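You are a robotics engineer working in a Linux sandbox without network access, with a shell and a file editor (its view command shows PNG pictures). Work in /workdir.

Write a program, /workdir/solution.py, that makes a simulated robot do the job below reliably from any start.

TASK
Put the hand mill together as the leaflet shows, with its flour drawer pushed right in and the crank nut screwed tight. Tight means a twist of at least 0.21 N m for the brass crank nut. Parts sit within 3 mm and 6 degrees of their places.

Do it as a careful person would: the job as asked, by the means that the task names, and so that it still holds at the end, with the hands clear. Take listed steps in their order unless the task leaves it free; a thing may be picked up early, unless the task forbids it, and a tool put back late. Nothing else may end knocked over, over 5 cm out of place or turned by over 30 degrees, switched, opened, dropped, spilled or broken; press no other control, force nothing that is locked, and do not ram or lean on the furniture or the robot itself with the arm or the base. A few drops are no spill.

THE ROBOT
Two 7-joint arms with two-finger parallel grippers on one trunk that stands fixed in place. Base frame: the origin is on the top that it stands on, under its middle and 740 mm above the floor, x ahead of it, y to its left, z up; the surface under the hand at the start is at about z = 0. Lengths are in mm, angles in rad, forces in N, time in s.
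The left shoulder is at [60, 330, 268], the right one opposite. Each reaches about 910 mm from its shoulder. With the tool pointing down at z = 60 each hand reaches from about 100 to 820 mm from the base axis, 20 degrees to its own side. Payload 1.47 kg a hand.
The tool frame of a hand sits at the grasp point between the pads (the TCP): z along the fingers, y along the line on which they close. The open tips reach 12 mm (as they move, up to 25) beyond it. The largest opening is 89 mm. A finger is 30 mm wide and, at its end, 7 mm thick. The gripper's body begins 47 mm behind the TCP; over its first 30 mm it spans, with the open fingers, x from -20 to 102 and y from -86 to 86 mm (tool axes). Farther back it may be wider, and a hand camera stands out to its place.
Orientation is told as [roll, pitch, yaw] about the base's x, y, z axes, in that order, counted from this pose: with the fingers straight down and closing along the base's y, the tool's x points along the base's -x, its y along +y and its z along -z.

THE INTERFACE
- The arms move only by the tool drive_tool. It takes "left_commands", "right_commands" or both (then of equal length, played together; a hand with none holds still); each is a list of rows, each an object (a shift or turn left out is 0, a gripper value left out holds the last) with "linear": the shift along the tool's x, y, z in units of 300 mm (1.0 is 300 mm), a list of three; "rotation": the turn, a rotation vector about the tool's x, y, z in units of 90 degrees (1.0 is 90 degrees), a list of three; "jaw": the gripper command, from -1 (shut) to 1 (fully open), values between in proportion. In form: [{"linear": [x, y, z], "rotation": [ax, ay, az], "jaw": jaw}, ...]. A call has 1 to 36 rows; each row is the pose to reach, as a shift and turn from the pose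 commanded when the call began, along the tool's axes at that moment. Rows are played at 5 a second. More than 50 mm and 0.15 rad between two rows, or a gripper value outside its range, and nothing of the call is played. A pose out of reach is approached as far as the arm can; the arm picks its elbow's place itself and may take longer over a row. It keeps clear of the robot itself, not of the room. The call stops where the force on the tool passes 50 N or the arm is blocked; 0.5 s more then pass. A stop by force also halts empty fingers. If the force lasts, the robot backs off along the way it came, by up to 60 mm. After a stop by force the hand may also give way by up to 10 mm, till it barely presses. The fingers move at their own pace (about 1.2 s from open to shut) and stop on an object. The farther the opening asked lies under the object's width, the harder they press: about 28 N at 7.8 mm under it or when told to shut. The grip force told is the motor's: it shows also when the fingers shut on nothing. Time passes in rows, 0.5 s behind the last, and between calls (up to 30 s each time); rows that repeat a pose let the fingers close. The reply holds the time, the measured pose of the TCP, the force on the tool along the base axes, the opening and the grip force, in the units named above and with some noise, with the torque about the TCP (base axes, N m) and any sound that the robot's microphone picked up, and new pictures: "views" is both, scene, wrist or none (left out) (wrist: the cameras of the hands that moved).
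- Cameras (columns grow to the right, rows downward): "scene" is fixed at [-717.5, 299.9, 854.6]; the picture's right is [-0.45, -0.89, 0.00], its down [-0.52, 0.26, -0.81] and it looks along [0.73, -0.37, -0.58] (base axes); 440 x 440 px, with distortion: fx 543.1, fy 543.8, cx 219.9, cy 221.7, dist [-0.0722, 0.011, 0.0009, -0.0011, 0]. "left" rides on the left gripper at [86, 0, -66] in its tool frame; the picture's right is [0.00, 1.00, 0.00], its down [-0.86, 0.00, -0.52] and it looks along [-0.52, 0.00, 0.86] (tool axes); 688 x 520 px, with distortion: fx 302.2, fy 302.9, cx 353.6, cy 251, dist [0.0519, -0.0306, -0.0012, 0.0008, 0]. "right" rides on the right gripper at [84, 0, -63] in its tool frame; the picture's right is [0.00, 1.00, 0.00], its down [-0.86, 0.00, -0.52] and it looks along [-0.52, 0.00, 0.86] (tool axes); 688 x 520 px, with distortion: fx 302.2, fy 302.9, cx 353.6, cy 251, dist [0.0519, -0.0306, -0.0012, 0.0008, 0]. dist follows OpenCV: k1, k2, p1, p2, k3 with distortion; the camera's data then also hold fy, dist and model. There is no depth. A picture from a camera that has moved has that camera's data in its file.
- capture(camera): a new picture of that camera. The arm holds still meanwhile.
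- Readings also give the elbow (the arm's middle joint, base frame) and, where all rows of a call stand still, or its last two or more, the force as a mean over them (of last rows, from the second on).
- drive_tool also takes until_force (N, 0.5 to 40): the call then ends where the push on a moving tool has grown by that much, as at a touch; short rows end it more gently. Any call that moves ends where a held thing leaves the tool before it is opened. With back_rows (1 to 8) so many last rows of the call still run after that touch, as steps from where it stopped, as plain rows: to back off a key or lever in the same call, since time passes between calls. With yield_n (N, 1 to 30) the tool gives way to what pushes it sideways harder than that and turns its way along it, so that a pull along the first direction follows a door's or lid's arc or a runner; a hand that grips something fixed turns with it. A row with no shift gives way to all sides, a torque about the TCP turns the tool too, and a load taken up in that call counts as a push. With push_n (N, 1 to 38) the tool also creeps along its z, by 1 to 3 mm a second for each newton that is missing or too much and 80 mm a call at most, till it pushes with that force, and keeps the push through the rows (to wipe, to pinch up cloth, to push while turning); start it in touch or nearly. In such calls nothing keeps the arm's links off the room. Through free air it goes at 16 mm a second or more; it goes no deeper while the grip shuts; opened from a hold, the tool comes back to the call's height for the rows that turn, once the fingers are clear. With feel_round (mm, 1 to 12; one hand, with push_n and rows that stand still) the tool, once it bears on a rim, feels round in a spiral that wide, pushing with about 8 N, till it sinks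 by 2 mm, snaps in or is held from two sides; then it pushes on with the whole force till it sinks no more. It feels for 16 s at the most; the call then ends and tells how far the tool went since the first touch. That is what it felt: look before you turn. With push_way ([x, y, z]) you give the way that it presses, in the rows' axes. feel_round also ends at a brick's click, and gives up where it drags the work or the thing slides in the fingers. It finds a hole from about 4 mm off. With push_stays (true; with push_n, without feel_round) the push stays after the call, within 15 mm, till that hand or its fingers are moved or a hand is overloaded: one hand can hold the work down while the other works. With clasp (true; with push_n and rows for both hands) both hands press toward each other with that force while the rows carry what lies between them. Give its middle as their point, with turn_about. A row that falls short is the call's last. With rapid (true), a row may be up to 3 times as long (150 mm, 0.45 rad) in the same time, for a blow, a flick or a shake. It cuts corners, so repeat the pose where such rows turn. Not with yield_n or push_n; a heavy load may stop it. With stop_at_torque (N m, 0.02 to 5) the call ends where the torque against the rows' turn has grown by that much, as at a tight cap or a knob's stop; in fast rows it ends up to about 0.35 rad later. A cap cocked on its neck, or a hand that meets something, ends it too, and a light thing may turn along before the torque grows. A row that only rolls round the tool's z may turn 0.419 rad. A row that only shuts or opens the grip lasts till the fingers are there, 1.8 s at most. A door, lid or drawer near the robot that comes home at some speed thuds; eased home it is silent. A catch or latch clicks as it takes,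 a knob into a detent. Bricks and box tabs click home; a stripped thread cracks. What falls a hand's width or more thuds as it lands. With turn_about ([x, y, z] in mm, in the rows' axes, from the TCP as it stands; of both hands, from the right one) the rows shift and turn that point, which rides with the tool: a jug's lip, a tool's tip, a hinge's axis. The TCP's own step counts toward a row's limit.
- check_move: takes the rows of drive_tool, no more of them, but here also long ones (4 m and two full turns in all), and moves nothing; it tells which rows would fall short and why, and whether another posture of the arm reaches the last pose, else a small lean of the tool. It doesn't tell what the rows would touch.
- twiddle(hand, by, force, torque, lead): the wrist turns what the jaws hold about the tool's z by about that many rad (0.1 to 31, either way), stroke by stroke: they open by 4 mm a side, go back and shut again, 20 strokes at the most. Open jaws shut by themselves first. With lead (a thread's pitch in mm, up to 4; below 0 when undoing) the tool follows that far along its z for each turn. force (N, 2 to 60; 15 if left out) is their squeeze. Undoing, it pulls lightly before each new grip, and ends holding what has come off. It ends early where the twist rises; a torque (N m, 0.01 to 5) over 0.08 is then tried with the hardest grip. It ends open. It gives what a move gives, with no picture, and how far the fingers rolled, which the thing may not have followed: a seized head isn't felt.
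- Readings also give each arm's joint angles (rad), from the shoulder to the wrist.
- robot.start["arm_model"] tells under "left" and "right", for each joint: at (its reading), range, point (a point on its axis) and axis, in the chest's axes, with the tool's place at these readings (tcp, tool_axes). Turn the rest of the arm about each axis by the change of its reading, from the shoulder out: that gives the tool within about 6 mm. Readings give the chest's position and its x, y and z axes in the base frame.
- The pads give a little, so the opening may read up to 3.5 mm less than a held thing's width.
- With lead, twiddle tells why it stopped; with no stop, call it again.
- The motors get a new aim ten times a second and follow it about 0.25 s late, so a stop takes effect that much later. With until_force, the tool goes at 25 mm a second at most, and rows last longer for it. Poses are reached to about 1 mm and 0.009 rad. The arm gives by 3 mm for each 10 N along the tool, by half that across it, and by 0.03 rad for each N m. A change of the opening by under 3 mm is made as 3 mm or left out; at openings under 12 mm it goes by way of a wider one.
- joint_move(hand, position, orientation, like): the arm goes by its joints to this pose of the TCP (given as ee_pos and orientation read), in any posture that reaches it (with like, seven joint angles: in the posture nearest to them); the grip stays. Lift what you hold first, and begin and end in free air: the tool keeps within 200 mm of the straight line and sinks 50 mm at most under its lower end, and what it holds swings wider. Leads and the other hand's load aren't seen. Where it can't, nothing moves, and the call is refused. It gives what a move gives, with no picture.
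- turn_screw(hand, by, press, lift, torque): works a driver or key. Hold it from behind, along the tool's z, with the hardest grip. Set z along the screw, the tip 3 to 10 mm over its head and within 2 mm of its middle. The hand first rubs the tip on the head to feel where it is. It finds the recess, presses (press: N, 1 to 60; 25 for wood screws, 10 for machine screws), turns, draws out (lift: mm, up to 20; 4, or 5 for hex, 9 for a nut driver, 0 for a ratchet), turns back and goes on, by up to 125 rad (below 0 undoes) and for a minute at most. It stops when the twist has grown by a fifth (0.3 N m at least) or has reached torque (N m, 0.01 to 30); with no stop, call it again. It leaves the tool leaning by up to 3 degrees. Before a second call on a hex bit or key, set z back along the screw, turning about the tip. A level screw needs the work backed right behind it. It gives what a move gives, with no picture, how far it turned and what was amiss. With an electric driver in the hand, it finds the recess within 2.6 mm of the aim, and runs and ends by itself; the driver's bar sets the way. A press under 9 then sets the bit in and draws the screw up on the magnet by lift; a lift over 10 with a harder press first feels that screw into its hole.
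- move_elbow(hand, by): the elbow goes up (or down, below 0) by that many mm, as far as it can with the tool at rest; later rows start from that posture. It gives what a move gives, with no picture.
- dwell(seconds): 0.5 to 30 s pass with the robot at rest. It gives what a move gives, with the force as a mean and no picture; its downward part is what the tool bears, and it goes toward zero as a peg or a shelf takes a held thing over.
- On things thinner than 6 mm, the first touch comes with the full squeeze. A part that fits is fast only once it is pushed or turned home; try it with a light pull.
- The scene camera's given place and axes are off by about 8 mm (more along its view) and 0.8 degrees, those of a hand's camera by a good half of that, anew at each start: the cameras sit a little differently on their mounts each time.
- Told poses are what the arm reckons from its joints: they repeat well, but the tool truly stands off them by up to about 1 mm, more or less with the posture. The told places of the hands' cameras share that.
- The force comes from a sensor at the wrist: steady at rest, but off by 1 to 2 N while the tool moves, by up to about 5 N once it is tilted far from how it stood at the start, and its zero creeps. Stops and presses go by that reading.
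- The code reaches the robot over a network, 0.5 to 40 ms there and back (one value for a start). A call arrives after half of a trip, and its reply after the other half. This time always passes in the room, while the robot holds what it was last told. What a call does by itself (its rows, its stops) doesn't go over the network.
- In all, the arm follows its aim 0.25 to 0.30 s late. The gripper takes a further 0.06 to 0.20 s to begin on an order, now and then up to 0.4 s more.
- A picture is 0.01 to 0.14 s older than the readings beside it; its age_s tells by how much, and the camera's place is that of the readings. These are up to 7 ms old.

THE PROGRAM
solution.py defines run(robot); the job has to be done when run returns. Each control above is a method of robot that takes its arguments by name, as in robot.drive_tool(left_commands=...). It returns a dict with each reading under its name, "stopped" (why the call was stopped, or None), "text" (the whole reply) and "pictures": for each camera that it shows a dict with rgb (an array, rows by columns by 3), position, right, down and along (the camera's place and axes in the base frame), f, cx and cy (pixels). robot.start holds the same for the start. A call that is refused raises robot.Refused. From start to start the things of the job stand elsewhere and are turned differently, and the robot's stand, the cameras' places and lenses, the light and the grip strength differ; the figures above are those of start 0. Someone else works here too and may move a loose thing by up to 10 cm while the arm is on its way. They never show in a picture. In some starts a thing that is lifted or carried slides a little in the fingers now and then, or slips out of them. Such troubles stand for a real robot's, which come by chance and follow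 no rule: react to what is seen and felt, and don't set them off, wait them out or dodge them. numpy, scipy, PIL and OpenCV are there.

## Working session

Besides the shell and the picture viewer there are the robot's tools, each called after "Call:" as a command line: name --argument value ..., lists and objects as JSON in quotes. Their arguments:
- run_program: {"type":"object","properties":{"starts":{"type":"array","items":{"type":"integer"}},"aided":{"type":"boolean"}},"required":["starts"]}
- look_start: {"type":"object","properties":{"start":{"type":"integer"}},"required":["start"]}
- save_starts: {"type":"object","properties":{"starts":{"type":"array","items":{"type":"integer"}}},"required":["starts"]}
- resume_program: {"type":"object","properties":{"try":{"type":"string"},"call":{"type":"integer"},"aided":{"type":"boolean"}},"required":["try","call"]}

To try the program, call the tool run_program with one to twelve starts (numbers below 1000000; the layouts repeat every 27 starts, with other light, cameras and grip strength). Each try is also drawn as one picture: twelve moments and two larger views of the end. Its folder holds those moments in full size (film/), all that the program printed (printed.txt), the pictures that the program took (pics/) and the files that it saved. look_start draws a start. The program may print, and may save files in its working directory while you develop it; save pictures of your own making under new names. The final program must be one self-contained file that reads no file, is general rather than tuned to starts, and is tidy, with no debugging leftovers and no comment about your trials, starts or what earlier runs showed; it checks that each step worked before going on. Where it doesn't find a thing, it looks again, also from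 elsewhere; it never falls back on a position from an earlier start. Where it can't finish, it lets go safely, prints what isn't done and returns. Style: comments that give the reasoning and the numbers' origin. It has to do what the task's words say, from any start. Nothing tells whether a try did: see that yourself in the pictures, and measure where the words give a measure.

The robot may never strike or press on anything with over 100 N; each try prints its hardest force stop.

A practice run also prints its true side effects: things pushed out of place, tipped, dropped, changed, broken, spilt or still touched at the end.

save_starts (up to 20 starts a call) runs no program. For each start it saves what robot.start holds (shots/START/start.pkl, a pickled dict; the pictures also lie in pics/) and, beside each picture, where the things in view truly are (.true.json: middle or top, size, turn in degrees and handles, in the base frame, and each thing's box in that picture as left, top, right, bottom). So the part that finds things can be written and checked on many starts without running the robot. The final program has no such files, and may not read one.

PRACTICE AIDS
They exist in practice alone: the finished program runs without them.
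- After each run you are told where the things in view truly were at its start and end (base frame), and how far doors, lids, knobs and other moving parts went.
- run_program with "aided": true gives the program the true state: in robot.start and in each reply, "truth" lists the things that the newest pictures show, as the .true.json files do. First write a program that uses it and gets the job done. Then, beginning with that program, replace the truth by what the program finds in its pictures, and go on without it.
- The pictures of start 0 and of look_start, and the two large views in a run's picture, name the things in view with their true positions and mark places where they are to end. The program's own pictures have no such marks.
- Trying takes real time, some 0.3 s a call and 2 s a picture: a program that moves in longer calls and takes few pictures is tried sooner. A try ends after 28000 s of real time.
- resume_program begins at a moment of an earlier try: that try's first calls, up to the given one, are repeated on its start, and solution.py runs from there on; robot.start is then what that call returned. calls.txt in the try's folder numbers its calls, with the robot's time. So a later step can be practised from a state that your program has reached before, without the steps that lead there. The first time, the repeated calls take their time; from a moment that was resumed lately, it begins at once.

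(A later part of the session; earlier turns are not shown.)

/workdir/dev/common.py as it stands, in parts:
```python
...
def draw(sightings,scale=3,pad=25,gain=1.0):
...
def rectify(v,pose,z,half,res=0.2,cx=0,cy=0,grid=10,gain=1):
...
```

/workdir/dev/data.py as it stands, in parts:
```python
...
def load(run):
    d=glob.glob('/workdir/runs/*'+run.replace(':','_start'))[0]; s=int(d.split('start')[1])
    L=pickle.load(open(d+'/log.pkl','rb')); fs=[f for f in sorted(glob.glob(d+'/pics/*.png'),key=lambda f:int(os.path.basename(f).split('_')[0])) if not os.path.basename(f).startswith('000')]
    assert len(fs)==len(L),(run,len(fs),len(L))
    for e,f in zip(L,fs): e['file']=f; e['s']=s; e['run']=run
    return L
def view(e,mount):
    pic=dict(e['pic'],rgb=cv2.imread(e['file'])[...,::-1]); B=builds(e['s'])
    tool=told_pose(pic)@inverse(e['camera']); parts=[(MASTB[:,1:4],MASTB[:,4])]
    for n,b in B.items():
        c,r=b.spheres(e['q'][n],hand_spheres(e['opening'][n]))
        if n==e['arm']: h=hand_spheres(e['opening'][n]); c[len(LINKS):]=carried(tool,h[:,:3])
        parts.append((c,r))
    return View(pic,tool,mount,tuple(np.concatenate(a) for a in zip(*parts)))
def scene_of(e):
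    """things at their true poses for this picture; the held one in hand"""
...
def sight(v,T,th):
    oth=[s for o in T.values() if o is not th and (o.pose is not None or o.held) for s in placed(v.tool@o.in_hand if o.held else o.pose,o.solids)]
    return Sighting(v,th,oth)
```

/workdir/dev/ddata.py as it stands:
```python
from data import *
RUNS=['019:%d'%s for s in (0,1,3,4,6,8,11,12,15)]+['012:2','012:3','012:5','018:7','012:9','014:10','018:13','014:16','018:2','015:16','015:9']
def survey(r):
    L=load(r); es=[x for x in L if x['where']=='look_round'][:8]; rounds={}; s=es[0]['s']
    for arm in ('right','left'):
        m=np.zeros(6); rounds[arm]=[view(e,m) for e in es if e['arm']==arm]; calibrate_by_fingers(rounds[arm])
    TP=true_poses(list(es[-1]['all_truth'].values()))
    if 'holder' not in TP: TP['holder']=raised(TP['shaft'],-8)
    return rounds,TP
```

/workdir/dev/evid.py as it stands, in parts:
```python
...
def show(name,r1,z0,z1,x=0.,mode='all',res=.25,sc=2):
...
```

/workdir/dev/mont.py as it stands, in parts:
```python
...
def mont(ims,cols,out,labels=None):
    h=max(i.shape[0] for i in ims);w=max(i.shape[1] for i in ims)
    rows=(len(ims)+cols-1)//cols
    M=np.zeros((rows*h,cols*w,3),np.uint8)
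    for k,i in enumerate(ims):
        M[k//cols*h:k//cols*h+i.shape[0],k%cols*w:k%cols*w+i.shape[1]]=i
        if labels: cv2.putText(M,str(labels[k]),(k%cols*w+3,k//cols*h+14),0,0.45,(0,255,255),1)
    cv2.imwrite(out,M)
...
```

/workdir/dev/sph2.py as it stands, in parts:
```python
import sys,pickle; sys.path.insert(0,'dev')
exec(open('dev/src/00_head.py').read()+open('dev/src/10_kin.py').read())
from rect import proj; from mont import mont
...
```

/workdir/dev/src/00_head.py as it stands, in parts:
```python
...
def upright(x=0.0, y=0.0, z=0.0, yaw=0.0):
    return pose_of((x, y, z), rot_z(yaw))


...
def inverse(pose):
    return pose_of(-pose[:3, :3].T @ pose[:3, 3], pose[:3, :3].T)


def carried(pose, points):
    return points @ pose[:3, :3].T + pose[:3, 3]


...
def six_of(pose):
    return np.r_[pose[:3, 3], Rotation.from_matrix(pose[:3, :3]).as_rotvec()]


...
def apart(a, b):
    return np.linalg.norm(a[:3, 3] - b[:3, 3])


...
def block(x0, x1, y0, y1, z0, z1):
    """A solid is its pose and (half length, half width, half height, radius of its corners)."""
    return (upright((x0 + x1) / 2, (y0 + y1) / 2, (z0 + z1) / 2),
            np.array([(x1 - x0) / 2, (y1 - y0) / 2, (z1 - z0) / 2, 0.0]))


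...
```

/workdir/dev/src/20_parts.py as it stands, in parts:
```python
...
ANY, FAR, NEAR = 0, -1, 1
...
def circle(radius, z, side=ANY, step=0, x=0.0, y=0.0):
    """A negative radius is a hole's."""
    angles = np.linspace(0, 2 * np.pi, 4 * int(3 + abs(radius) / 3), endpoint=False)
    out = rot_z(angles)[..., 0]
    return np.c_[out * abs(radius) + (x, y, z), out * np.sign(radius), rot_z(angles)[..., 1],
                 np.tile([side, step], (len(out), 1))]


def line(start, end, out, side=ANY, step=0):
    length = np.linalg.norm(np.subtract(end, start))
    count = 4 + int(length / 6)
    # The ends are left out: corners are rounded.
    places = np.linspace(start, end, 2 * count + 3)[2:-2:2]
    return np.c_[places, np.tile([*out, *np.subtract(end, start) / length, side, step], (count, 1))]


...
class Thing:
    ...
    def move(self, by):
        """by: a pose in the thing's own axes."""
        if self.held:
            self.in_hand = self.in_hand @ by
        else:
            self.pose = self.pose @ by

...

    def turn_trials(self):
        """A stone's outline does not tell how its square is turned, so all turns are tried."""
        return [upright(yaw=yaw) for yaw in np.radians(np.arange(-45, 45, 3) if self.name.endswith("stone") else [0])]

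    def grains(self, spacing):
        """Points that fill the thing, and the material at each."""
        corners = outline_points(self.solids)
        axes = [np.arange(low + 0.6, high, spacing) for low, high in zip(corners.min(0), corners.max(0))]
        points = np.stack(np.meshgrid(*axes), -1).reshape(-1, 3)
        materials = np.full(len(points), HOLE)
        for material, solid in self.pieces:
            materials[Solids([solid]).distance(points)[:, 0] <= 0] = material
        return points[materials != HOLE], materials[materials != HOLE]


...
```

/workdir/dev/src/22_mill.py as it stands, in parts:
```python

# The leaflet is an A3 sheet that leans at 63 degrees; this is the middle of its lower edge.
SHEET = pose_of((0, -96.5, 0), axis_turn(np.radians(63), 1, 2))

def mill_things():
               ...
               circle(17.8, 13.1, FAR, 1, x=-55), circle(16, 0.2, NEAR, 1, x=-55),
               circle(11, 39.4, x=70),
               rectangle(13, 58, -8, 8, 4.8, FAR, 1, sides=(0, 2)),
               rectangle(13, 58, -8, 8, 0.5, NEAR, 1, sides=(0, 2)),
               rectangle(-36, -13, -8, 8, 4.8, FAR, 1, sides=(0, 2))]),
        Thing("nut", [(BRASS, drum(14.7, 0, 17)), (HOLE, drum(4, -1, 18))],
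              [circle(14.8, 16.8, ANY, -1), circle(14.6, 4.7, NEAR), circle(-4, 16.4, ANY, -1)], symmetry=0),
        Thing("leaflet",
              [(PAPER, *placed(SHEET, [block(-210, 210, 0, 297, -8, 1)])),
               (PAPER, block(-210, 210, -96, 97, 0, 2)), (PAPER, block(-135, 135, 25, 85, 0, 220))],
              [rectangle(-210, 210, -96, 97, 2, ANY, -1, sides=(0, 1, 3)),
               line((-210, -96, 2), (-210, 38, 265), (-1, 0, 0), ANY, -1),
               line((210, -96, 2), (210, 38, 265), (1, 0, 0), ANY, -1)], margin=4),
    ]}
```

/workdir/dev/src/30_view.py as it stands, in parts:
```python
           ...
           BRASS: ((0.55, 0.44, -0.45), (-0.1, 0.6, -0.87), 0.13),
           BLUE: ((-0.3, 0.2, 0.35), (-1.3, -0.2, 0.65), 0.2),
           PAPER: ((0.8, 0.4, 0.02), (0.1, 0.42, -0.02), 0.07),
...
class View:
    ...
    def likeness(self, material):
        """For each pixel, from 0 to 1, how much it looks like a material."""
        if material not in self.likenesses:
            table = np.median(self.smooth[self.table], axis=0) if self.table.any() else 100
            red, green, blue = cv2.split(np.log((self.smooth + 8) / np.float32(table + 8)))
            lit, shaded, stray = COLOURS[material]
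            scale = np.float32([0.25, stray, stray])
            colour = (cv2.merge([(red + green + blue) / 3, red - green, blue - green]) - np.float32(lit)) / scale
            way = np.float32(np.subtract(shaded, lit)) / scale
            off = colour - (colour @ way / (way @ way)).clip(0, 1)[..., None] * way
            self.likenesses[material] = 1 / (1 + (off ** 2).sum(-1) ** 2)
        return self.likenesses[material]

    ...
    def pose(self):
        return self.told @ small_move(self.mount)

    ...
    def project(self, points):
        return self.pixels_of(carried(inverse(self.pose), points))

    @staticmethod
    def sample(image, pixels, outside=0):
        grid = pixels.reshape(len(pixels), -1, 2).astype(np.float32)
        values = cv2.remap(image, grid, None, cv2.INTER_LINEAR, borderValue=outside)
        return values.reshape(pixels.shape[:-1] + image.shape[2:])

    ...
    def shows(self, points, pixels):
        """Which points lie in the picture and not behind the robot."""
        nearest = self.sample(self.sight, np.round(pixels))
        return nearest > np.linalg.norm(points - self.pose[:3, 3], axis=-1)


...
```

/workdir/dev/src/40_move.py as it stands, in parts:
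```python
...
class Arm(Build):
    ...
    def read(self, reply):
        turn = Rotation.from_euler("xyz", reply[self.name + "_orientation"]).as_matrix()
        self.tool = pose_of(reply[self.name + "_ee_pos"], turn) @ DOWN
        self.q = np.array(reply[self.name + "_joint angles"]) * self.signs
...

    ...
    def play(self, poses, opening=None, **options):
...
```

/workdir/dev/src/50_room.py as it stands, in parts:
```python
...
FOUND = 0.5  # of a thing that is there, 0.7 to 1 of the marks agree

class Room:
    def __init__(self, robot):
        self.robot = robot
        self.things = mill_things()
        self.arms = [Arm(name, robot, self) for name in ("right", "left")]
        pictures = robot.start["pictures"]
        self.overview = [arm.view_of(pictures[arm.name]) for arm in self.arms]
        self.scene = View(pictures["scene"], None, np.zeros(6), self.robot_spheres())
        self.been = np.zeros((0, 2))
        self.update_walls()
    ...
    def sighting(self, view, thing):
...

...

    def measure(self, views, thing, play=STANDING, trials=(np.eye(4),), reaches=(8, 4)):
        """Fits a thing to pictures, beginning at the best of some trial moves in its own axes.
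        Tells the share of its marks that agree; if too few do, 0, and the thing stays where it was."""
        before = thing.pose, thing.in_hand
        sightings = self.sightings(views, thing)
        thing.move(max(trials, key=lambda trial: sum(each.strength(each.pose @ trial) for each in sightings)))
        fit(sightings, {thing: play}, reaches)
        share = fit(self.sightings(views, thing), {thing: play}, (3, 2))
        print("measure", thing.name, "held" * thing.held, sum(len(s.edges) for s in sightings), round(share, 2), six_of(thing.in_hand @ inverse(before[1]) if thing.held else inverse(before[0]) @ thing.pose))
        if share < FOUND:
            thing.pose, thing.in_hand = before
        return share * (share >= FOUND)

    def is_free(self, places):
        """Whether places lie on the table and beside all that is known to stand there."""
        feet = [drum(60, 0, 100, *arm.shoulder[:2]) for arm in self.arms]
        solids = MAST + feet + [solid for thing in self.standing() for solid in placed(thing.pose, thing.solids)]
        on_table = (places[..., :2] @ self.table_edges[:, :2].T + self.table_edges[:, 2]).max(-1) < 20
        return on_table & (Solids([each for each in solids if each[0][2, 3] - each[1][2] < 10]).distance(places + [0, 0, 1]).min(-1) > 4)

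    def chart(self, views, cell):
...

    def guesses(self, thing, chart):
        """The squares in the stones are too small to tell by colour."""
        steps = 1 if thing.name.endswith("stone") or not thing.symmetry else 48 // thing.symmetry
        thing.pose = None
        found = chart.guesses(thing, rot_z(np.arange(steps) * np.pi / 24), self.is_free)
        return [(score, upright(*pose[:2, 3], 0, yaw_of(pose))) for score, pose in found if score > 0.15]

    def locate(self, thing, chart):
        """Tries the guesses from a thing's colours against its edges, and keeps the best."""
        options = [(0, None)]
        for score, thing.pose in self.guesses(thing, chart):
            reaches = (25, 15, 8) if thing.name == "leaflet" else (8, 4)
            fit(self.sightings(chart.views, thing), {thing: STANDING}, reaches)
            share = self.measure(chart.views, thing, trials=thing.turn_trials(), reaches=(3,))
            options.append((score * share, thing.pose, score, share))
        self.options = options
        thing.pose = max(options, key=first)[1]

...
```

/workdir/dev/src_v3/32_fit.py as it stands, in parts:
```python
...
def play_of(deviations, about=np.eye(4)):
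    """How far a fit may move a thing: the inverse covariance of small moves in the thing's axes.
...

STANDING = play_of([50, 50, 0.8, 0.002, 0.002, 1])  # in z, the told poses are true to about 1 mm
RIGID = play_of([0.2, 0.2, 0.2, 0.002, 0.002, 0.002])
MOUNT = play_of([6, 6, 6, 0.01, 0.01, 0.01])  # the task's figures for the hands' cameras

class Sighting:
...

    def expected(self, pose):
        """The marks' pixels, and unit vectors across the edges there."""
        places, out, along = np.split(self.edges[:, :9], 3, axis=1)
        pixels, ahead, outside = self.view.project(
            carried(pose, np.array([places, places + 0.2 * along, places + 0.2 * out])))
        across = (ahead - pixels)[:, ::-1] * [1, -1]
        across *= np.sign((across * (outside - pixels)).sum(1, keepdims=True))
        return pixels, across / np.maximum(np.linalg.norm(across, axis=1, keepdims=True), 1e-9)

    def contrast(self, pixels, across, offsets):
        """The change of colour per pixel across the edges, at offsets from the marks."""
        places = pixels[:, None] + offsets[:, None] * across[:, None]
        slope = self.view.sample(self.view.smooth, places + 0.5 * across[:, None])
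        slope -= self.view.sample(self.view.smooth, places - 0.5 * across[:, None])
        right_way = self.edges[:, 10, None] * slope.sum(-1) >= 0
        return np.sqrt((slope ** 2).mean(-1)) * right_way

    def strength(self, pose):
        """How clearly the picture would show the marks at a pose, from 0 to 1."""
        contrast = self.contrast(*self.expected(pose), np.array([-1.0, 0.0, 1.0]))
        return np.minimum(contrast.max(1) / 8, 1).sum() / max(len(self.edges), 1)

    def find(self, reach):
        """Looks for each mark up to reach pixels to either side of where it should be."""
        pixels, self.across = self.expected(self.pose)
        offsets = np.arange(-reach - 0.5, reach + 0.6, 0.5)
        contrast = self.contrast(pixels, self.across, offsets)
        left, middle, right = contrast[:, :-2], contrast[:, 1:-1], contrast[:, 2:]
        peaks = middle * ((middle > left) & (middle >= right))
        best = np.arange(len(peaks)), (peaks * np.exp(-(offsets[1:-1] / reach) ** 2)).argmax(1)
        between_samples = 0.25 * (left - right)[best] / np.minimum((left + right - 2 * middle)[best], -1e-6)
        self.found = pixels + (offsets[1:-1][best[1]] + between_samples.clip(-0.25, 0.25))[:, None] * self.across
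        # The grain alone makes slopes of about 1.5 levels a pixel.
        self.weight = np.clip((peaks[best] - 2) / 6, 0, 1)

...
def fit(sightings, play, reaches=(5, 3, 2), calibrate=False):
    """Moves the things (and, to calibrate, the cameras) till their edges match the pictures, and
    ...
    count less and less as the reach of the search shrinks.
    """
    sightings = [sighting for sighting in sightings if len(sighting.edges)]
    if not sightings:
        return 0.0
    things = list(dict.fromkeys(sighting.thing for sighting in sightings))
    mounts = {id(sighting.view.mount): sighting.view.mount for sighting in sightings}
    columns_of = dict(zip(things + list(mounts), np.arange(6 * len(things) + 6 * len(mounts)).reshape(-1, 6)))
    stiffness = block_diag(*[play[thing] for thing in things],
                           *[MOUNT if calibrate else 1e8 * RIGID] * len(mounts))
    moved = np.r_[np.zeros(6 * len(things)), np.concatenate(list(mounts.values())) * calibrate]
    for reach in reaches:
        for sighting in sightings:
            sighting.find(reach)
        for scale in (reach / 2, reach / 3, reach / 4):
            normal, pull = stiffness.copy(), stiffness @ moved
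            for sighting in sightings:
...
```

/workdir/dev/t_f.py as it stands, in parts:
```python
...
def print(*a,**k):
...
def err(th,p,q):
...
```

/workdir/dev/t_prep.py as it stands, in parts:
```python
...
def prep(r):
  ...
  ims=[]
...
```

View /workdir/dev/v.png

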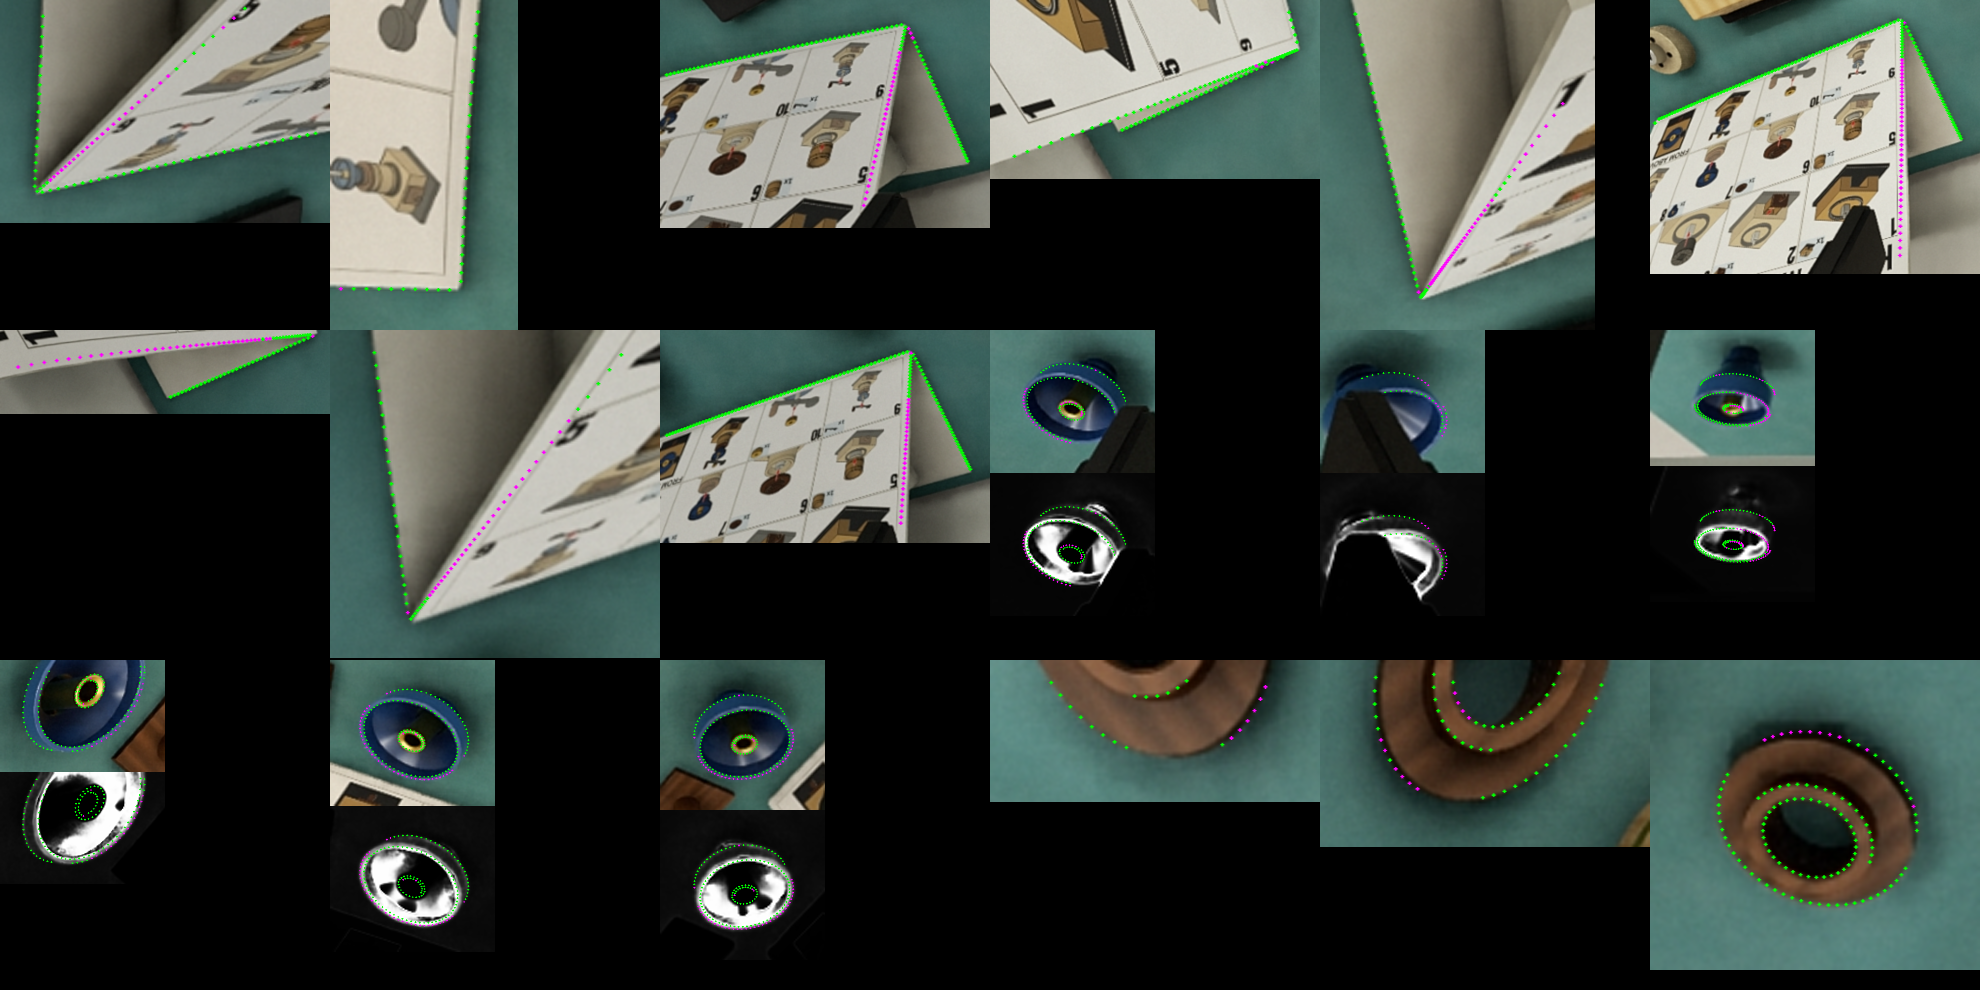

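```bash
cd /workdir/dev; cat > t_b.py <<'E'
from t_prep import *
rooms=[prep(r) for r in ['019:0','019:1','019:4','019:6','019:11','019:12','019:15','014:10','014:16','012:9','012:2']]
res={}
for room,T,TP,vs in rooms:
    th=T['leaflet']; th.pose=TP['leaflet']; e0=th.edges
    for dx in (0,1,2):
      for y0 in (-96,-95,-94,-93):
        for y1 in (38,40,42,44,46,48):
            th.edges=np.concatenate([line((s*(210+dx),y0,2),(s*(210+dx),y1,265),(s,0,0),ANY,-1) for s in(1,-1)])
            ss=[s for s in (room.sighting(v,th) for v in vs) if len(s.edges)>5] if (dx,y0,y1)==(0,-96,38) else ss
            if (dx,y0,y1)==(0,-96,38): masks=[np.array([np.flatnonzero((th.edges==m).all(1))[0] for m in s.edges]) for s in ss]
            for s,m in zip(ss,masks): s.edges=th.edges[m]
            res[dx,y0,y1]=res.get((dx,y0,y1),0)+sum(s.strength(th.pose)*len(s.edges) for s in ss)
    th.edges=e0
print(sorted(res.items(),key=lambda k:-k[1])[:8],res[0,-96,38])
C=[]
for room,T,TP,vs in rooms:
    p=TP['hopper']
    for v in vs:
        eye=v.pose[:3,3]; E=np.concatenate([circle(r,z) for r,z in((43.6,48),(43.6,54),(33,30),(38,36))]); P=carried(p,E[:,:3]); n=E[:,3:6]@p[:3,:3].T
        px=v.project(P); ok=v.shows(P,px)&((n*(eye-P)).sum(1)/np.linalg.norm(eye-P,axis=1)>0.45)&(E[:,2]>40)
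        l=np.log(v.sample(v.smooth,px[:,None])[:,0][ok]+8)-np.log(np.median(v.smooth[v.table],0)+8); C.append(np.c_[l.mean(1),l[:,0]-l[:,1],l[:,2]-l[:,1]])
print(np.percentile(np.concatenate(C),[10,30,50,70,90],axis=0))
E
python3 t_b.py
```

```text
Traceback (most recent call last):
  File "/workdir/dev/t_b.py", line 12, in <module>
    for s,m in zip(ss,masks): s.edges=th.edges[m]
                                      ~~~~~~~~^^^
IndexError: index 104 is out of bounds for axis 0 with size 104
```

```bash
cd /workdir/dev; python3 - <<'E'
s=open('t_b.py').read()
s=s.replace("line((s*(210+dx),y0,2),(s*(210+dx),y1,265),(s,0,0),ANY,-1) for s in(1,-1)])","line((s*210,-96,2),(s*210,38,265),(s,0,0),ANY,-1) for s in(1,-1)]); E=th.edges; f=(E[:,2]-2)/263; E[:,0]+=E[:,3]*dx; E[:,1]=y0+f*(y1-y0)")
open('t_b.py','w').write(s)
E
python3 t_b.py
```

```text
[((1, -95, 48), np.float32(3042.8955)), ((1, -96, 48), np.float32(3035.4053)), ((1, -94, 48), np.float32(3033.7063)), ((1, -93, 48), np.float32(3015.7466)), ((0, -93, 48), np.float32(3011.658)), ((0, -94, 48), np.float32(3008.4602)), ((0, -95, 48), np.float32(3004.017)), ((0, -96, 48), np.float32(2982.9019))] 2392.138Traceback (most recent call last):
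  File "/workdir/dev/t_b.py", line 23, in <module>
    print(np.percentile(np.concatenate(C),[10,30,50,70,90],axis=0))
    ~~~~~^^^^^^^^^^^^^^^^^^^^^^^^^^^^^^^^^^^^^^^^^^^^^^^^^^^^^^^^^^
  File "/workdir/dev/t_f.py", line 4, in print
    if a[0]!='measure': _print(*a,**k)
       ^^^^^^^^^^^^^^^
ValueError: The truth value of an array with more than one element is ambiguous. Use a.any() or a.all()
```

```bash
cd /workdir/dev; sed -i "s/if a\[0\]!='measure'/if str(a[0])!='measure'/" t_f.py; sed -i "s/for y1 in (38,40,42,44,46,48)/for y1 in (38,46,48,50,52,54,56)/; s/for y0 in (-96,-95,-94,-93)/for y0 in (-97,-96,-95)/" t_b.py; python3 t_b.py
```

```text
Traceback (most recent call last):
  File "/workdir/dev/t_b.py", line 10, in <module>
    ss=[s for s in (room.sighting(v,th) for v in vs) if len(s.edges)>5] if (dx,y0,y1)==(0,-96,38) else ss
                                                                                                       ^^
NameError: name 'ss' is not defined. Did you mean: 'sys'?
```

```bash
cd /workdir/dev; sed -i "s/for y0 in (-97,-96,-95)/for y0 in (-96,-97,-95)/" t_b.py; python3 t_b.py
```

```text
[((0, -97, 54), np.float32(3160.2654)), ((0, -96, 54), np.float32(3159.395)), ((0, -95, 54), np.float32(3151.4087)), ((0, -97, 56), np.float32(3146.599)), ((0, -96, 52), np.float32(3143.3684)), ((0, -96, 56), np.float32(3142.3174)), ((0, -97, 52), np.float32(3140.6167)), ((0, -95, 52), np.float32(3140.0232))] 2392.138
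[[-0.84 -0.36  0.41]
 [-0.66 -0.31  0.46]
 [-0.59 -0.28  0.49]
 [-0.52 -0.24  0.5 ]
 [-0.43 -0.11  0.52]]
```

```bash
cd /workdir/dev; python3 - <<'E'
def sub(f,a,b):
    s=open('src/'+f).read(); assert s.count(a)==1,(f,a,s.count(a)); open('src/'+f,'w').write(s.replace(a,b))
f='22_mill.py'
sub(f,'leans at 63 degrees','leans at 60.6 degrees'); sub(f,'np.radians(63)','np.radians(60.6)'); sub(f,'block(-210, 210, 0, 297, -8, 1)','block(-210, 210, 0, 305, -7, 3)')
sub(f,'(-210, 38, 265)','(-210, 53, 265)'); sub(f,'(210, 38, 265)','(210, 53, 265)'); sub(f,'block(-135, 135, 25, 85, 0, 220)','block(-135, 135, 35, 90, 0, 220)')
sub('30_view.py','((-0.3, 0.2, 0.35), (-1.3, -0.2, 0.65), 0.2)','((-0.4, 0.15, 0.38), (-1.0, -0.3, 0.58), 0.2)')
sub('30_view.py','np.float32([0.25, stray, stray])','np.float32([3.5, 1, 1]) * np.float32(stray)')
sub('34_find.py','count=4','count')
s=open('src/50_room.py').read()
a=s.index('    def measure(self'); b=s.index('    def is_free')
s=s[:a]+'''    def measure(self, views, thing, play=STANDING, searches=(), least=FOUND):
        """Fits a thing to pictures. searches: lists of moves in its own axes; from each in turn the
        best is taken before a fit. Tells the share of the thing's marks that agree; if too few do,
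        it tells 0 and the thing stays where it was taken to be."""
        before = thing.pose, thing.in_hand
        for moves in searches:
            sightings = self.sightings(views, thing)
            thing.move(moves[sum(each.strength(each.pose @ moves) for each in sightings).argmax() if sightings else 0])
            fit(sightings, {thing: play}, (3,))
        share = fit(self.sightings(views, thing), {thing: play}, (3, 2))
        print("measure", thing.name, "held" * thing.held, round(share, 2), six_of(thing.in_hand @ inverse(before[1]) if thing.held else inverse(before[0]) @ thing.pose))
        if share < least:
            thing.pose, thing.in_hand = before
        return share * (share >= least)

'''+s[b:]
s=s.replace("self.is_free)","self.is_free, 10 if thing.name == \"leaflet\" else 4)")
a=s.index('            reaches = (25, 15, 8)'); b=s.index('            options.append((score * share')
s=s[:a]+'''            share = self.measure(chart.views, thing, STANDING, searches_for(thing, 3 * chart.cell), 0.4)
'''+s[b:]
s=s.replace('''class Room:
''','''def moves(x=0, y=0, z=0, yaw=0, step=1.5, turn=0.03):
    """All moves up to so far either way, on a grid."""
    axes = [each * np.arange(-int(limit / each), int(limit / each) + 1)
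            for limit, each in zip((x, y, z, yaw), (step, step, step, turn))]
    return np.array([upright(*move) for move in product(*axes)])


def searches_for(thing, reach):
    """For a standing thing that may be reach mm off."""
    if thing.name == "leaflet":
        return [moves(y=reach, yaw=0.13, step=2, turn=0.01), moves(x=150, step=2)]
    if thing.name.endswith("stone"):
        # Its outline does not tell how its square is turned.
        return [moves(reach, reach, step=reach / 8), moves(yaw=0.8)]
    return [moves(reach, reach, yaw=0.07 * bool(thing.symmetry), step=reach / 8, turn=0.07)]


class Room:
''')
open('src/50_room.py','w').write(s)
s=open('src/20_parts.py').read()
a=s.index('    def turn_trials'); b=s.index('    def grains'); open('src/20_parts.py','w').write(s[:a]+s[b:])
s=open('src/32_fit.py').read()
a=s.index('    def expected(self'); b=s.index('    def find(self')
s=s[:a]+'''    def expected(self, pose):
        """The marks' pixels, and unit vectors across the edges there, for one pose or many."""
        places, out, along = np.split(self.edges[:, :9], 3, axis=1)
        pixels, ahead, outside = (self.view.project(carried(pose, points))
                                  for points in (places, places + 0.2 * along, places + 0.2 * out))
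        across = (ahead - pixels)[..., ::-1] * [1, -1]
        across *= np.sign((across * (outside - pixels)).sum(-1, keepdims=True))
        return pixels, across / np.maximum(np.linalg.norm(across, axis=-1, keepdims=True), 1e-9)

    def contrast(self, pixels, across, offsets):
        """The change of colour per pixel across the edges, at offsets from the marks."""
        across = across[..., None, :]
        places = pixels[..., None, :] + offsets[:, None] * across
        slope = self.view.sample(self.view.smooth, places + 0.5 * across)
        slope -= self.view.sample(self.view.smooth, places - 0.5 * across)
        right_way = self.edges[:, 10, None] * slope.sum(-1) >= 0
        return np.sqrt((slope ** 2).mean(-1)) * right_way

    def strength(self, poses):
        """For each pose, how many marks the picture would clearly show."""
        contrast = self.contrast(*self.expected(poses), np.array([-1.0, 0.0, 1.0]))
        return np.minimum(contrast.max(-1) / 8, 1).sum(-1)

'''+s[b:]
open('src/32_fit.py','w').write(s)
sub('00_head.py','''    return points @ pose[:3, :3].T + pose[:3, 3]
''','''    """Points in a pose's axes, told in the axes outside; with many poses, once for each."""
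    if pose.ndim > 2:
        return points @ pose[:, :3, :3].transpose(0, 2, 1) + pose[:, None, :3, 3]
    return points @ pose[:3, :3].T + pose[:3, 3]
''')
E
python3 t_f.py
```

```text
019:0 leaf 51x92 base 71x99/43x73 casi 100x99 hopp 57x84 hold 78x96/48x41 cove 83x80 draw 63x96/32x65 runn 84x94/20x67 bed  90x99 cran 79x90/24x58 nut 86x97 19 s
019:1 leaf 44x92/34x82 base 71x95/44x64 casi 70x98 hopp 71x88 hold 87x89 cove 79x90 draw 69x99/38x82 runn 0x0/76x82!![ 1. 13.] bed  103x99 cran 57x97/20x51 nut 76x90 20 s
019:3 leaf 43x89 base 67x97/39x67 casi 87x0!! hopp 52x90 hold 80x98 cove 90x88 draw 76x96/42x62 runn 91x97/22x66 bed  82x100 cran 68x94/24x45 nut 78x94 19 s
019:4 leaf 43x95/41x49 base 81x96/41x65 casi 85x0!! hopp 49x51 hold 60x100/45x47 cove 82x91 draw 59x97/34x53 runn 73x94 bed  69x100 cran 83x96/30x47 nut 95x98 20 s
019:6 leaf 41x89 base 77x98/47x59 casi 85x99 hopp 59x85 hold 71x100/49x45 cove 89x93 draw 79x100/32x62 runn 68x91 bed  55x98 cran 75x94 nut 79x99 19 s
019:8 leaf?0.87 base 59x85/38x62 casi 83x99 hopp 60x77 hold 63x93/40x49 cove 88x61 draw 68x90/40x64 runn 0x0/60x87!![  3. -44.] bed  82x91 cran 64x94 nut 92x87 19 s
019:11 leaf 38x86 base 80x97/44x67 casi 80x96 hopp 49x56 hold 71x99 cove 90x83 draw 68x97/38x57 runn 77x95/22x64 bed  88x100 cran 76x95 nut 85x97 19 s
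019:12 leaf 52x76 base 79x98/41x73 casi 97x97 hopp 65x91 hold 71x100/53x42 cove 87x82 draw 65x100/34x52 runn 0x0/79x96!![2. 8.] bed  109x100 cran 74x90/18x57 nut 105x95 19 s
019:15 leaf 41x92 base 66x96/36x62 casi 60x95 hopp 49x64 hold 51x97/42x46 cove 82x87 draw 70x92/38x61 runn 69x91 bed  78x98 cran 67x93/23x56 nut 92x93 18 s
012:2 leaf 31x84 base 66x96/44x65 casi 86x98 hopp 61x0!! hold 84x100 cove 90x86 draw 75x89 runn 91x91/21x64 bed  88x95 cran 67x91/18x62 nut 70x96 19 s
012:3 leaf 43x88 base 65x98/38x57 casi 86x0!! hopp 54x90 hold 81x98/45x40 cove 89x88 draw 75x97/42x61 runn 91x96/22x66 bed  78x99 cran 65x94/24x67 nut 76x94 18 s
012:5 leaf 39x88 base 54x100/36x73 casi 71x98 hopp 52x86 hold 63x100/43x43 cove 83x86 draw 68x95/37x54 runn 0x0/83x98!![ 2. 10.] bed  71x99 cran 57x94/20x59 nut 73x98 19 s
018:7 leaf 40x94 base 91x99/50x69 casi 96x98 hopp 54x91 hold 75x98 cove 80x64 draw 67x96/36x62 runn 94x98/22x70 bed  0x0/97x86!![ 0. 18.] cran 74x95/18x57 nut 88x100 18 s
012:9 leaf 42x92/40x42 base 84x96/42x62 casi 92x90 hopp 56x0!! hold 62x100/37x41 cove 84x93 draw 70x98/38x62 runn 84x92/21x72 bed  79x99 cran 60x97 nut 60x94 19 s
014:10 leaf 35x91 base 70x89/44x63 casi 88x98 hopp 56x49 hold 80x99/40x42 cove 88x93 draw 69x100/36x68 runn 0x0/95x96!![  2. -18.] bed  0x0/52x99!![ 4. 11.] cran 76x95/23x61 nut 83x93 18 s
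018:13 leaf 40x98 base 75x96/38x63 casi 87x98 hopp 65x86 hold 55x98/58x42 cove 91x80 draw 62x96/31x54 runn 0x0/89x94!![  1. -40.] bed  100x100 cran 62x93 nut 81x93 18 s
014:16 leaf 53x97 base 68x100/43x69 casi 82x91 hopp 70x90 hold 77x94/57x44 cove 75x93 draw 68x99/43x58 runn 0x0/81x93!![  1. -45.] bed  98x100/23x61 cran 62x87/16x62 nut 85x96 16 s
```

```bash
cd /workdir/dev; cat > t_b.py <<'E'
from t_prep import *
ims=[]
for r,n in [('019:3','casing'),('019:4','casing'),('012:2','hopper'),('014:10','hopper'),('019:8','cover')]:
    room,T,TP,vs=prep(r); th=T[n]; ch=room.chart(vs,4)
    g=room.guesses(th,ch); print(r,n,[(round(float(s),2),np.round(err(th,p,TP[n])).tolist()) for s,p in g])
    th.pose=g[0][1]; m=searches_for(th,12)[0]; ss=room.sightings(vs,th); st=sum(s.strength(s.pose@m) for s in ss)
    i=np.argmin([apart(th.pose@x,TP[n]) for x in m]); print('  best',m[st.argmax()][:2,3],st.max(),'true',m[i][:2,3],st[i],[len(s.edges) for s in ss])
    sh=room.measure(vs,th,STANDING,[m],0); print('  ',sh,err(th,th.pose,TP[n]))
    ss=room.sightings(vs,th)
    for s in ss:
        s.find(3); ims.append(draw([s],250,20))
    ims+=[np.zeros((1,1,3),np.uint8)]*(4-len(ss))
mont(ims,8,'v.png')
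E
python3 t_b.py
```

```text
019:3 casing [(0.87, [1.0, 0.0])]
  best [ 0.  -1.5] 352.11935 true [0. 0.] 350.98956 [72, 84, 97, 101]
   0.9887323943661972 (np.float64(1.1225290929647775), np.float64(0.0))
019:4 casing [(0.85, [2.0, 0.0])]
  best [1.5 0. ] 420.21545 true [1.5 1.5] 419.82947 [100, 112, 99, 114]
   0.40877598152424943 (np.float64(1.991554159774496), np.float64(0.0))
012:2 hopper [(0.61, [1.0, 0.0]), (0.36, [24.0, 0.0]), (0.18, [24.0, 0.0]), (0.17, [25.0, 0.0])]
  best [-1.5  0. ] 498.2592 true [1.5 0. ] 487.4946 [9, 174, 174, 176]
   0.13320825515947468 (np.float64(1.1544380478096192), np.float64(0.0))
014:10 hopper [(0.56, [3.0, 0.0]), (0.36, [22.0, 0.0]), (0.22, [23.0, 0.0]), (0.17, [24.0, 0.0])]
  best [0. 0.] 601.7645 true [3. 0.] 580.36096 [128, 165, 166, 167]
   0.6900958466453674 (np.float64(2.1916762353558967), np.float64(0.0))
019:8 cover [(0.88, [1.0, 0.0]), (0.29, [467.0, 0.0]), (0.28, [528.0, 0.0]), (0.25, [468.0, 0.0])]
  best [-1.5  1.5] 318.74753 true [0.  1.5] 318.5697 [46, 48, 113, 112]
   0.6855345911949685 (np.float64(0.8924237662194915), np.float64(0.0))
```

View /workdir/dev/v.png

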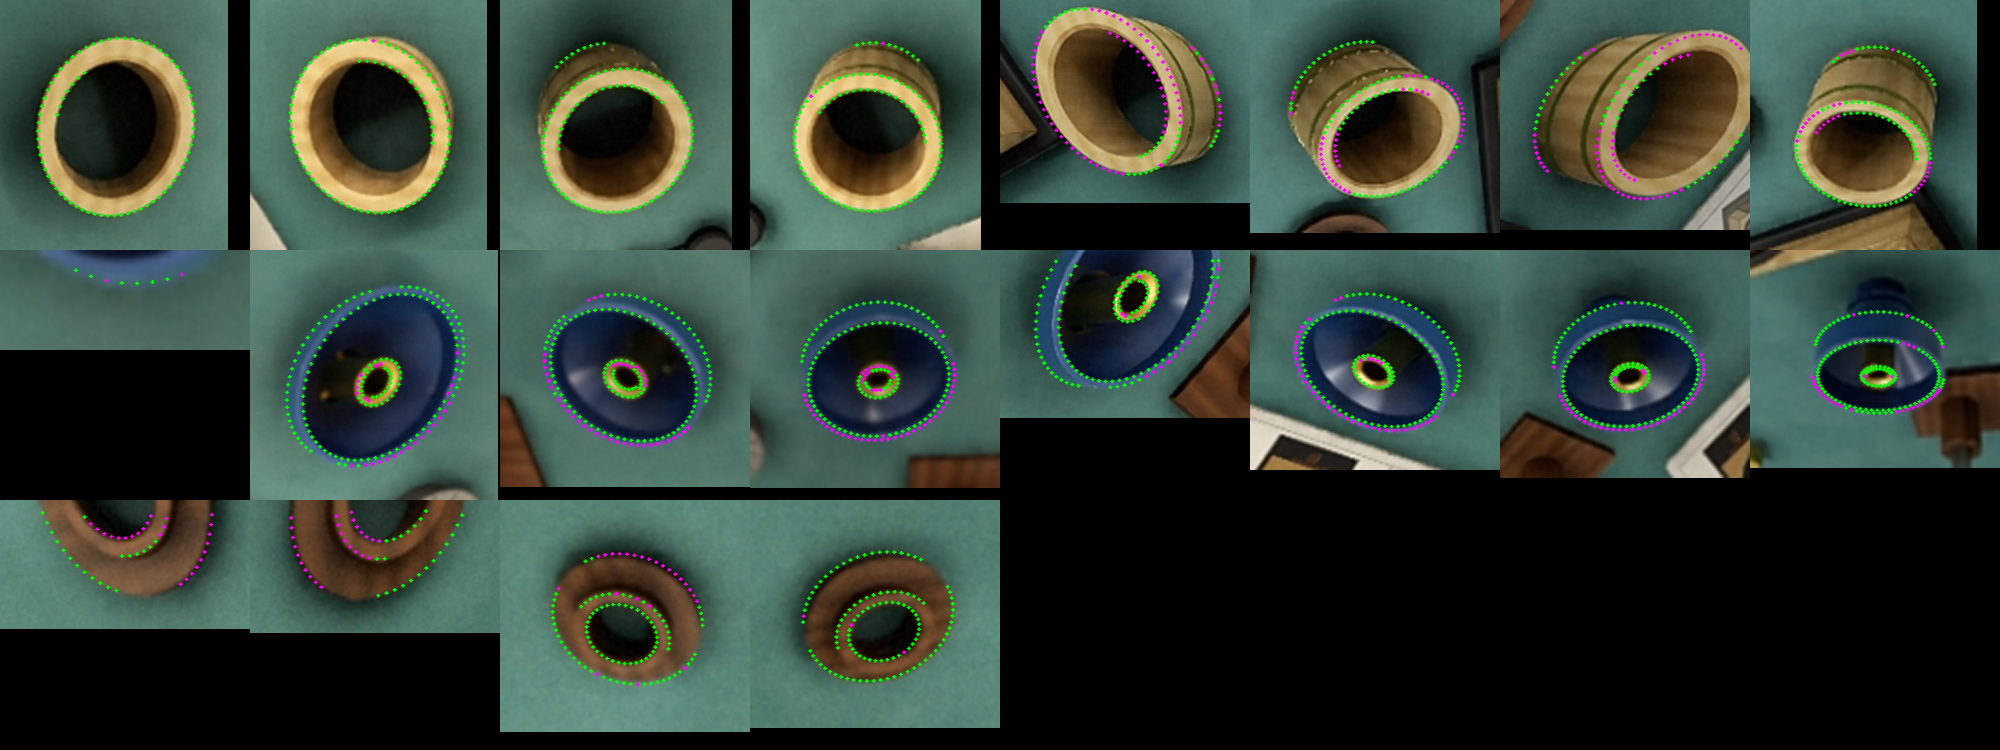

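```bash
cd /workdir/dev; python3 - <<'E'
def sub(f,a,b):
    s=open('src/'+f).read(); assert s.count(a)==1,(f,a,s.count(a)); open('src/'+f,'w').write(s.replace(a,b))
sub('32_fit.py','''block_diag(*[play[thing] for thing in things],''','''block_diag(*[play[thing] + NO_TURN * (thing.symmetry == 0) for thing in things],''')
sub('32_fit.py','''0.002, 0.002, 1])''','''0.002, 0.002, 0.05])''')
sub('32_fit.py','''MOUNT = play_of([6, 6, 6, 0.01, 0.01, 0.01])''','''NO_TURN = np.diag([0, 0, 0, 0, 0, 1e8])  # a round thing's turn cannot be seen
MOUNT = play_of([5, 5, 10, 0.01, 0.01, 0.01])''')
sub('32_fit.py','''return np.minimum(contrast.max(-1) / 8, 1).sum(-1)''','''return np.tanh(contrast.max(-1) / 14).sum(-1)''')
sub('32_fit.py','''        slope = self.view.sample(self.view.smooth, places + 0.5 * across)
        slope -= self.view.sample(self.view.smooth, places - 0.5 * across)
''','''        slope = self.view.sample(self.view.smooth, places + 0.5 * across, cv2.BORDER_REPLICATE)
        slope -= self.view.sample(self.view.smooth, places - 0.5 * across, cv2.BORDER_REPLICATE)
''')
sub('30_view.py','def sample(image, pixels, outside=0):','def sample(image, pixels, border=cv2.BORDER_CONSTANT):')
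sub('30_view.py','borderValue=outside','borderMode=border')
E
python3 t_f.py | sed -E 's/\/[0-9]+x[0-9]+ / /g'
```

```text
019:0 leaf 51x92 base 71x99 casi 100x98 hopp 57x86 hold 78x96 cove 84x84 draw 63x97 runn 0x0/84x91!![ 1. 31.] bed  90x100 cran 79x90 nut 86x97 19 s
019:1 leaf 44x91 base 71x94 casi 70x97 hopp 71x89 hold 87x89 cove 78x92 draw 69x100 runn 0x0/76x81!![ 1. 32.] bed  103x98 cran 57x97 nut 77x89 21 s
019:3 leaf 40x86 base 68x97 casi 87x99 hopp 52x91 hold 80x98 cove 90x88 draw 76x97 runn 0x0/91x96!![1. 9.] bed  82x99 cran 68x95 nut 78x93 22 s
019:4 leaf 43x93 base 81x96 casi 85x99 hopp 49x87 hold 60x100 cove 82x95 draw 59x97 runn 0x0/73x93!![ 0. 16.] bed  69x100 cran 83x95 nut 95x99 22 s
019:6 leaf 41x89 base 77x98 casi 85x98 hopp 59x87 hold 71x100 cove 89x93 draw 79x100 runn 18x91/68x90!![ 0. 21.] bed  55x97 cran 75x94 nut 79x99 22 s
019:8 leaf?0.83 base 59x84 casi 83x99 hopp 61x78 hold 63x96 cove 88x82 draw 67x89 runn 0x0/60x89!![  3. -27.] bed  82x92 cran 65x93 nut 92x85 22 s
019:11 leaf 38x90 base 80x97 casi 79x97 hopp 49x79 hold 71x100 cove 90x85 draw 68x97 runn 0x0/77x90!![  1. -36.] bed  88x100 cran 76x96 nut 86x98 22 s
019:12 leaf 42x84 base 79x98 casi 97x98 hopp 65x90 hold 71x100 cove 87x84 draw 65x100 runn 0x0/79x94!![ 2. 28.] bed  109x100 cran 74x90 nut 105x95 22 s
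019:15 leaf 41x92 base 66x96 casi 60x96 hopp 49x80 hold 52x90 cove 82x92 draw 69x91 runn 0x0/69x91!![  1. -12.] bed  78x98 cran 67x92 nut 93x95 23 s
012:2 leaf 31x85 base 66x96 casi 86x97 hopp 61x79 hold 84x100 cove 91x86 draw 76x89 runn 91x91 bed  88x99 cran 67x92 nut 70x96 22 s
012:3 leaf 43x87 base 65x97 casi 86x99 hopp 54x91 hold 81x98 cove 89x90 draw 75x97 runn 91x97 bed  78x99 cran 65x94 nut 76x96 21 s
012:5 leaf 39x81 base 54x100 casi 71x99 hopp 52x87 hold 63x100 cove 83x87 draw 68x95 runn 0x0/83x95!![ 2. 24.] bed  71x99 cran 57x94 nut 73x99 22 s
018:7 leaf 40x93 base 91x99 casi 96x99 hopp 54x93 hold 75x98 cove 80x86 draw 67x95 runn 94x98 bed  96x98 cran 74x96 nut 88x99 22 s
012:9 leaf 42x93 base 84x97 casi 92x98 hopp 56x83 hold 62x100 cove 83x92 draw 70x98 runn 0x0/84x91!![  2. -12.] bed  78x99 cran 60x97 nut 60x94 20 s
014:10 leaf 40x91 base 70x89 casi 88x98 hopp 56x84 hold 80x99 cove 88x91 draw 69x100 runn 0x0/95x94!![  2. -18.] bed  52x100 cran 76x94 nut 83x93 23 s
018:13 leaf 41x97 base 75x96 casi 87x99 hopp 65x86 hold 55x98 cove 91x79 draw 62x96 runn 89x97 bed  99x100 cran 62x92 nut 80x93 23 s
014:16 leaf 53x97 base 68x100 casi 83x97 hopp 70x89 hold 77x95 cove 75x94 draw 68x99 runn 0x0/81x93!![  1. -41.] bed  98x100 cran 62x89 nut 85x96 19 s
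```

```bash
cd /workdir/dev; cat > t_b.py <<'E'
from t_prep import *
ims=[]
for r in ['018:2','012:9','014:10','012:5']:
    for e in load(r):
        if e['where']=='pick' and not e['load']:
            S=scene_of(e); th=S['runner stone']
            if th.pose is None or np.linalg.norm(th.pose[:2,3]-e['tool'][:2,3])>20: continue
            v=view(e,e['mount']); fit([sight(v,S,th)],{th:play_of([5,5,.5,.002,.002,.002])},(4,3,2))
            im=rectify(v,th.pose,23.3,32,0.16); ims.append(im)
            g=cv2.GaussianBlur(im.sum(2).astype(np.float32),(0,0),2); n,l,st,c=cv2.connectedComponentsWithStats(np.uint8(g<0.55*np.percentile(g,70)))
            print(r,[((c[i][0]*.16-32).round(1),(32-c[i][1]*.16).round(1),(np.sqrt(st[i,4]/np.pi)*.16).round(1)) for i in range(1,n) if 600<st[i,4]<2500]); break
mont(ims,4,'v.png')
E
python3 t_b.py | sed 's/np.float64//g'
```

```text
018:2 []
012:9 [((0.5), (15.8), (3.6))]
014:10 [((-15.8), (0.6), (3.4)), ((17.4), (-0.3), (2.8))]
012:5 [((-17.6), (0.2), (2.6)), ((-0.4), (-15.6), (3.5)), ((-14.4), (-27.6), (3.7))]
```

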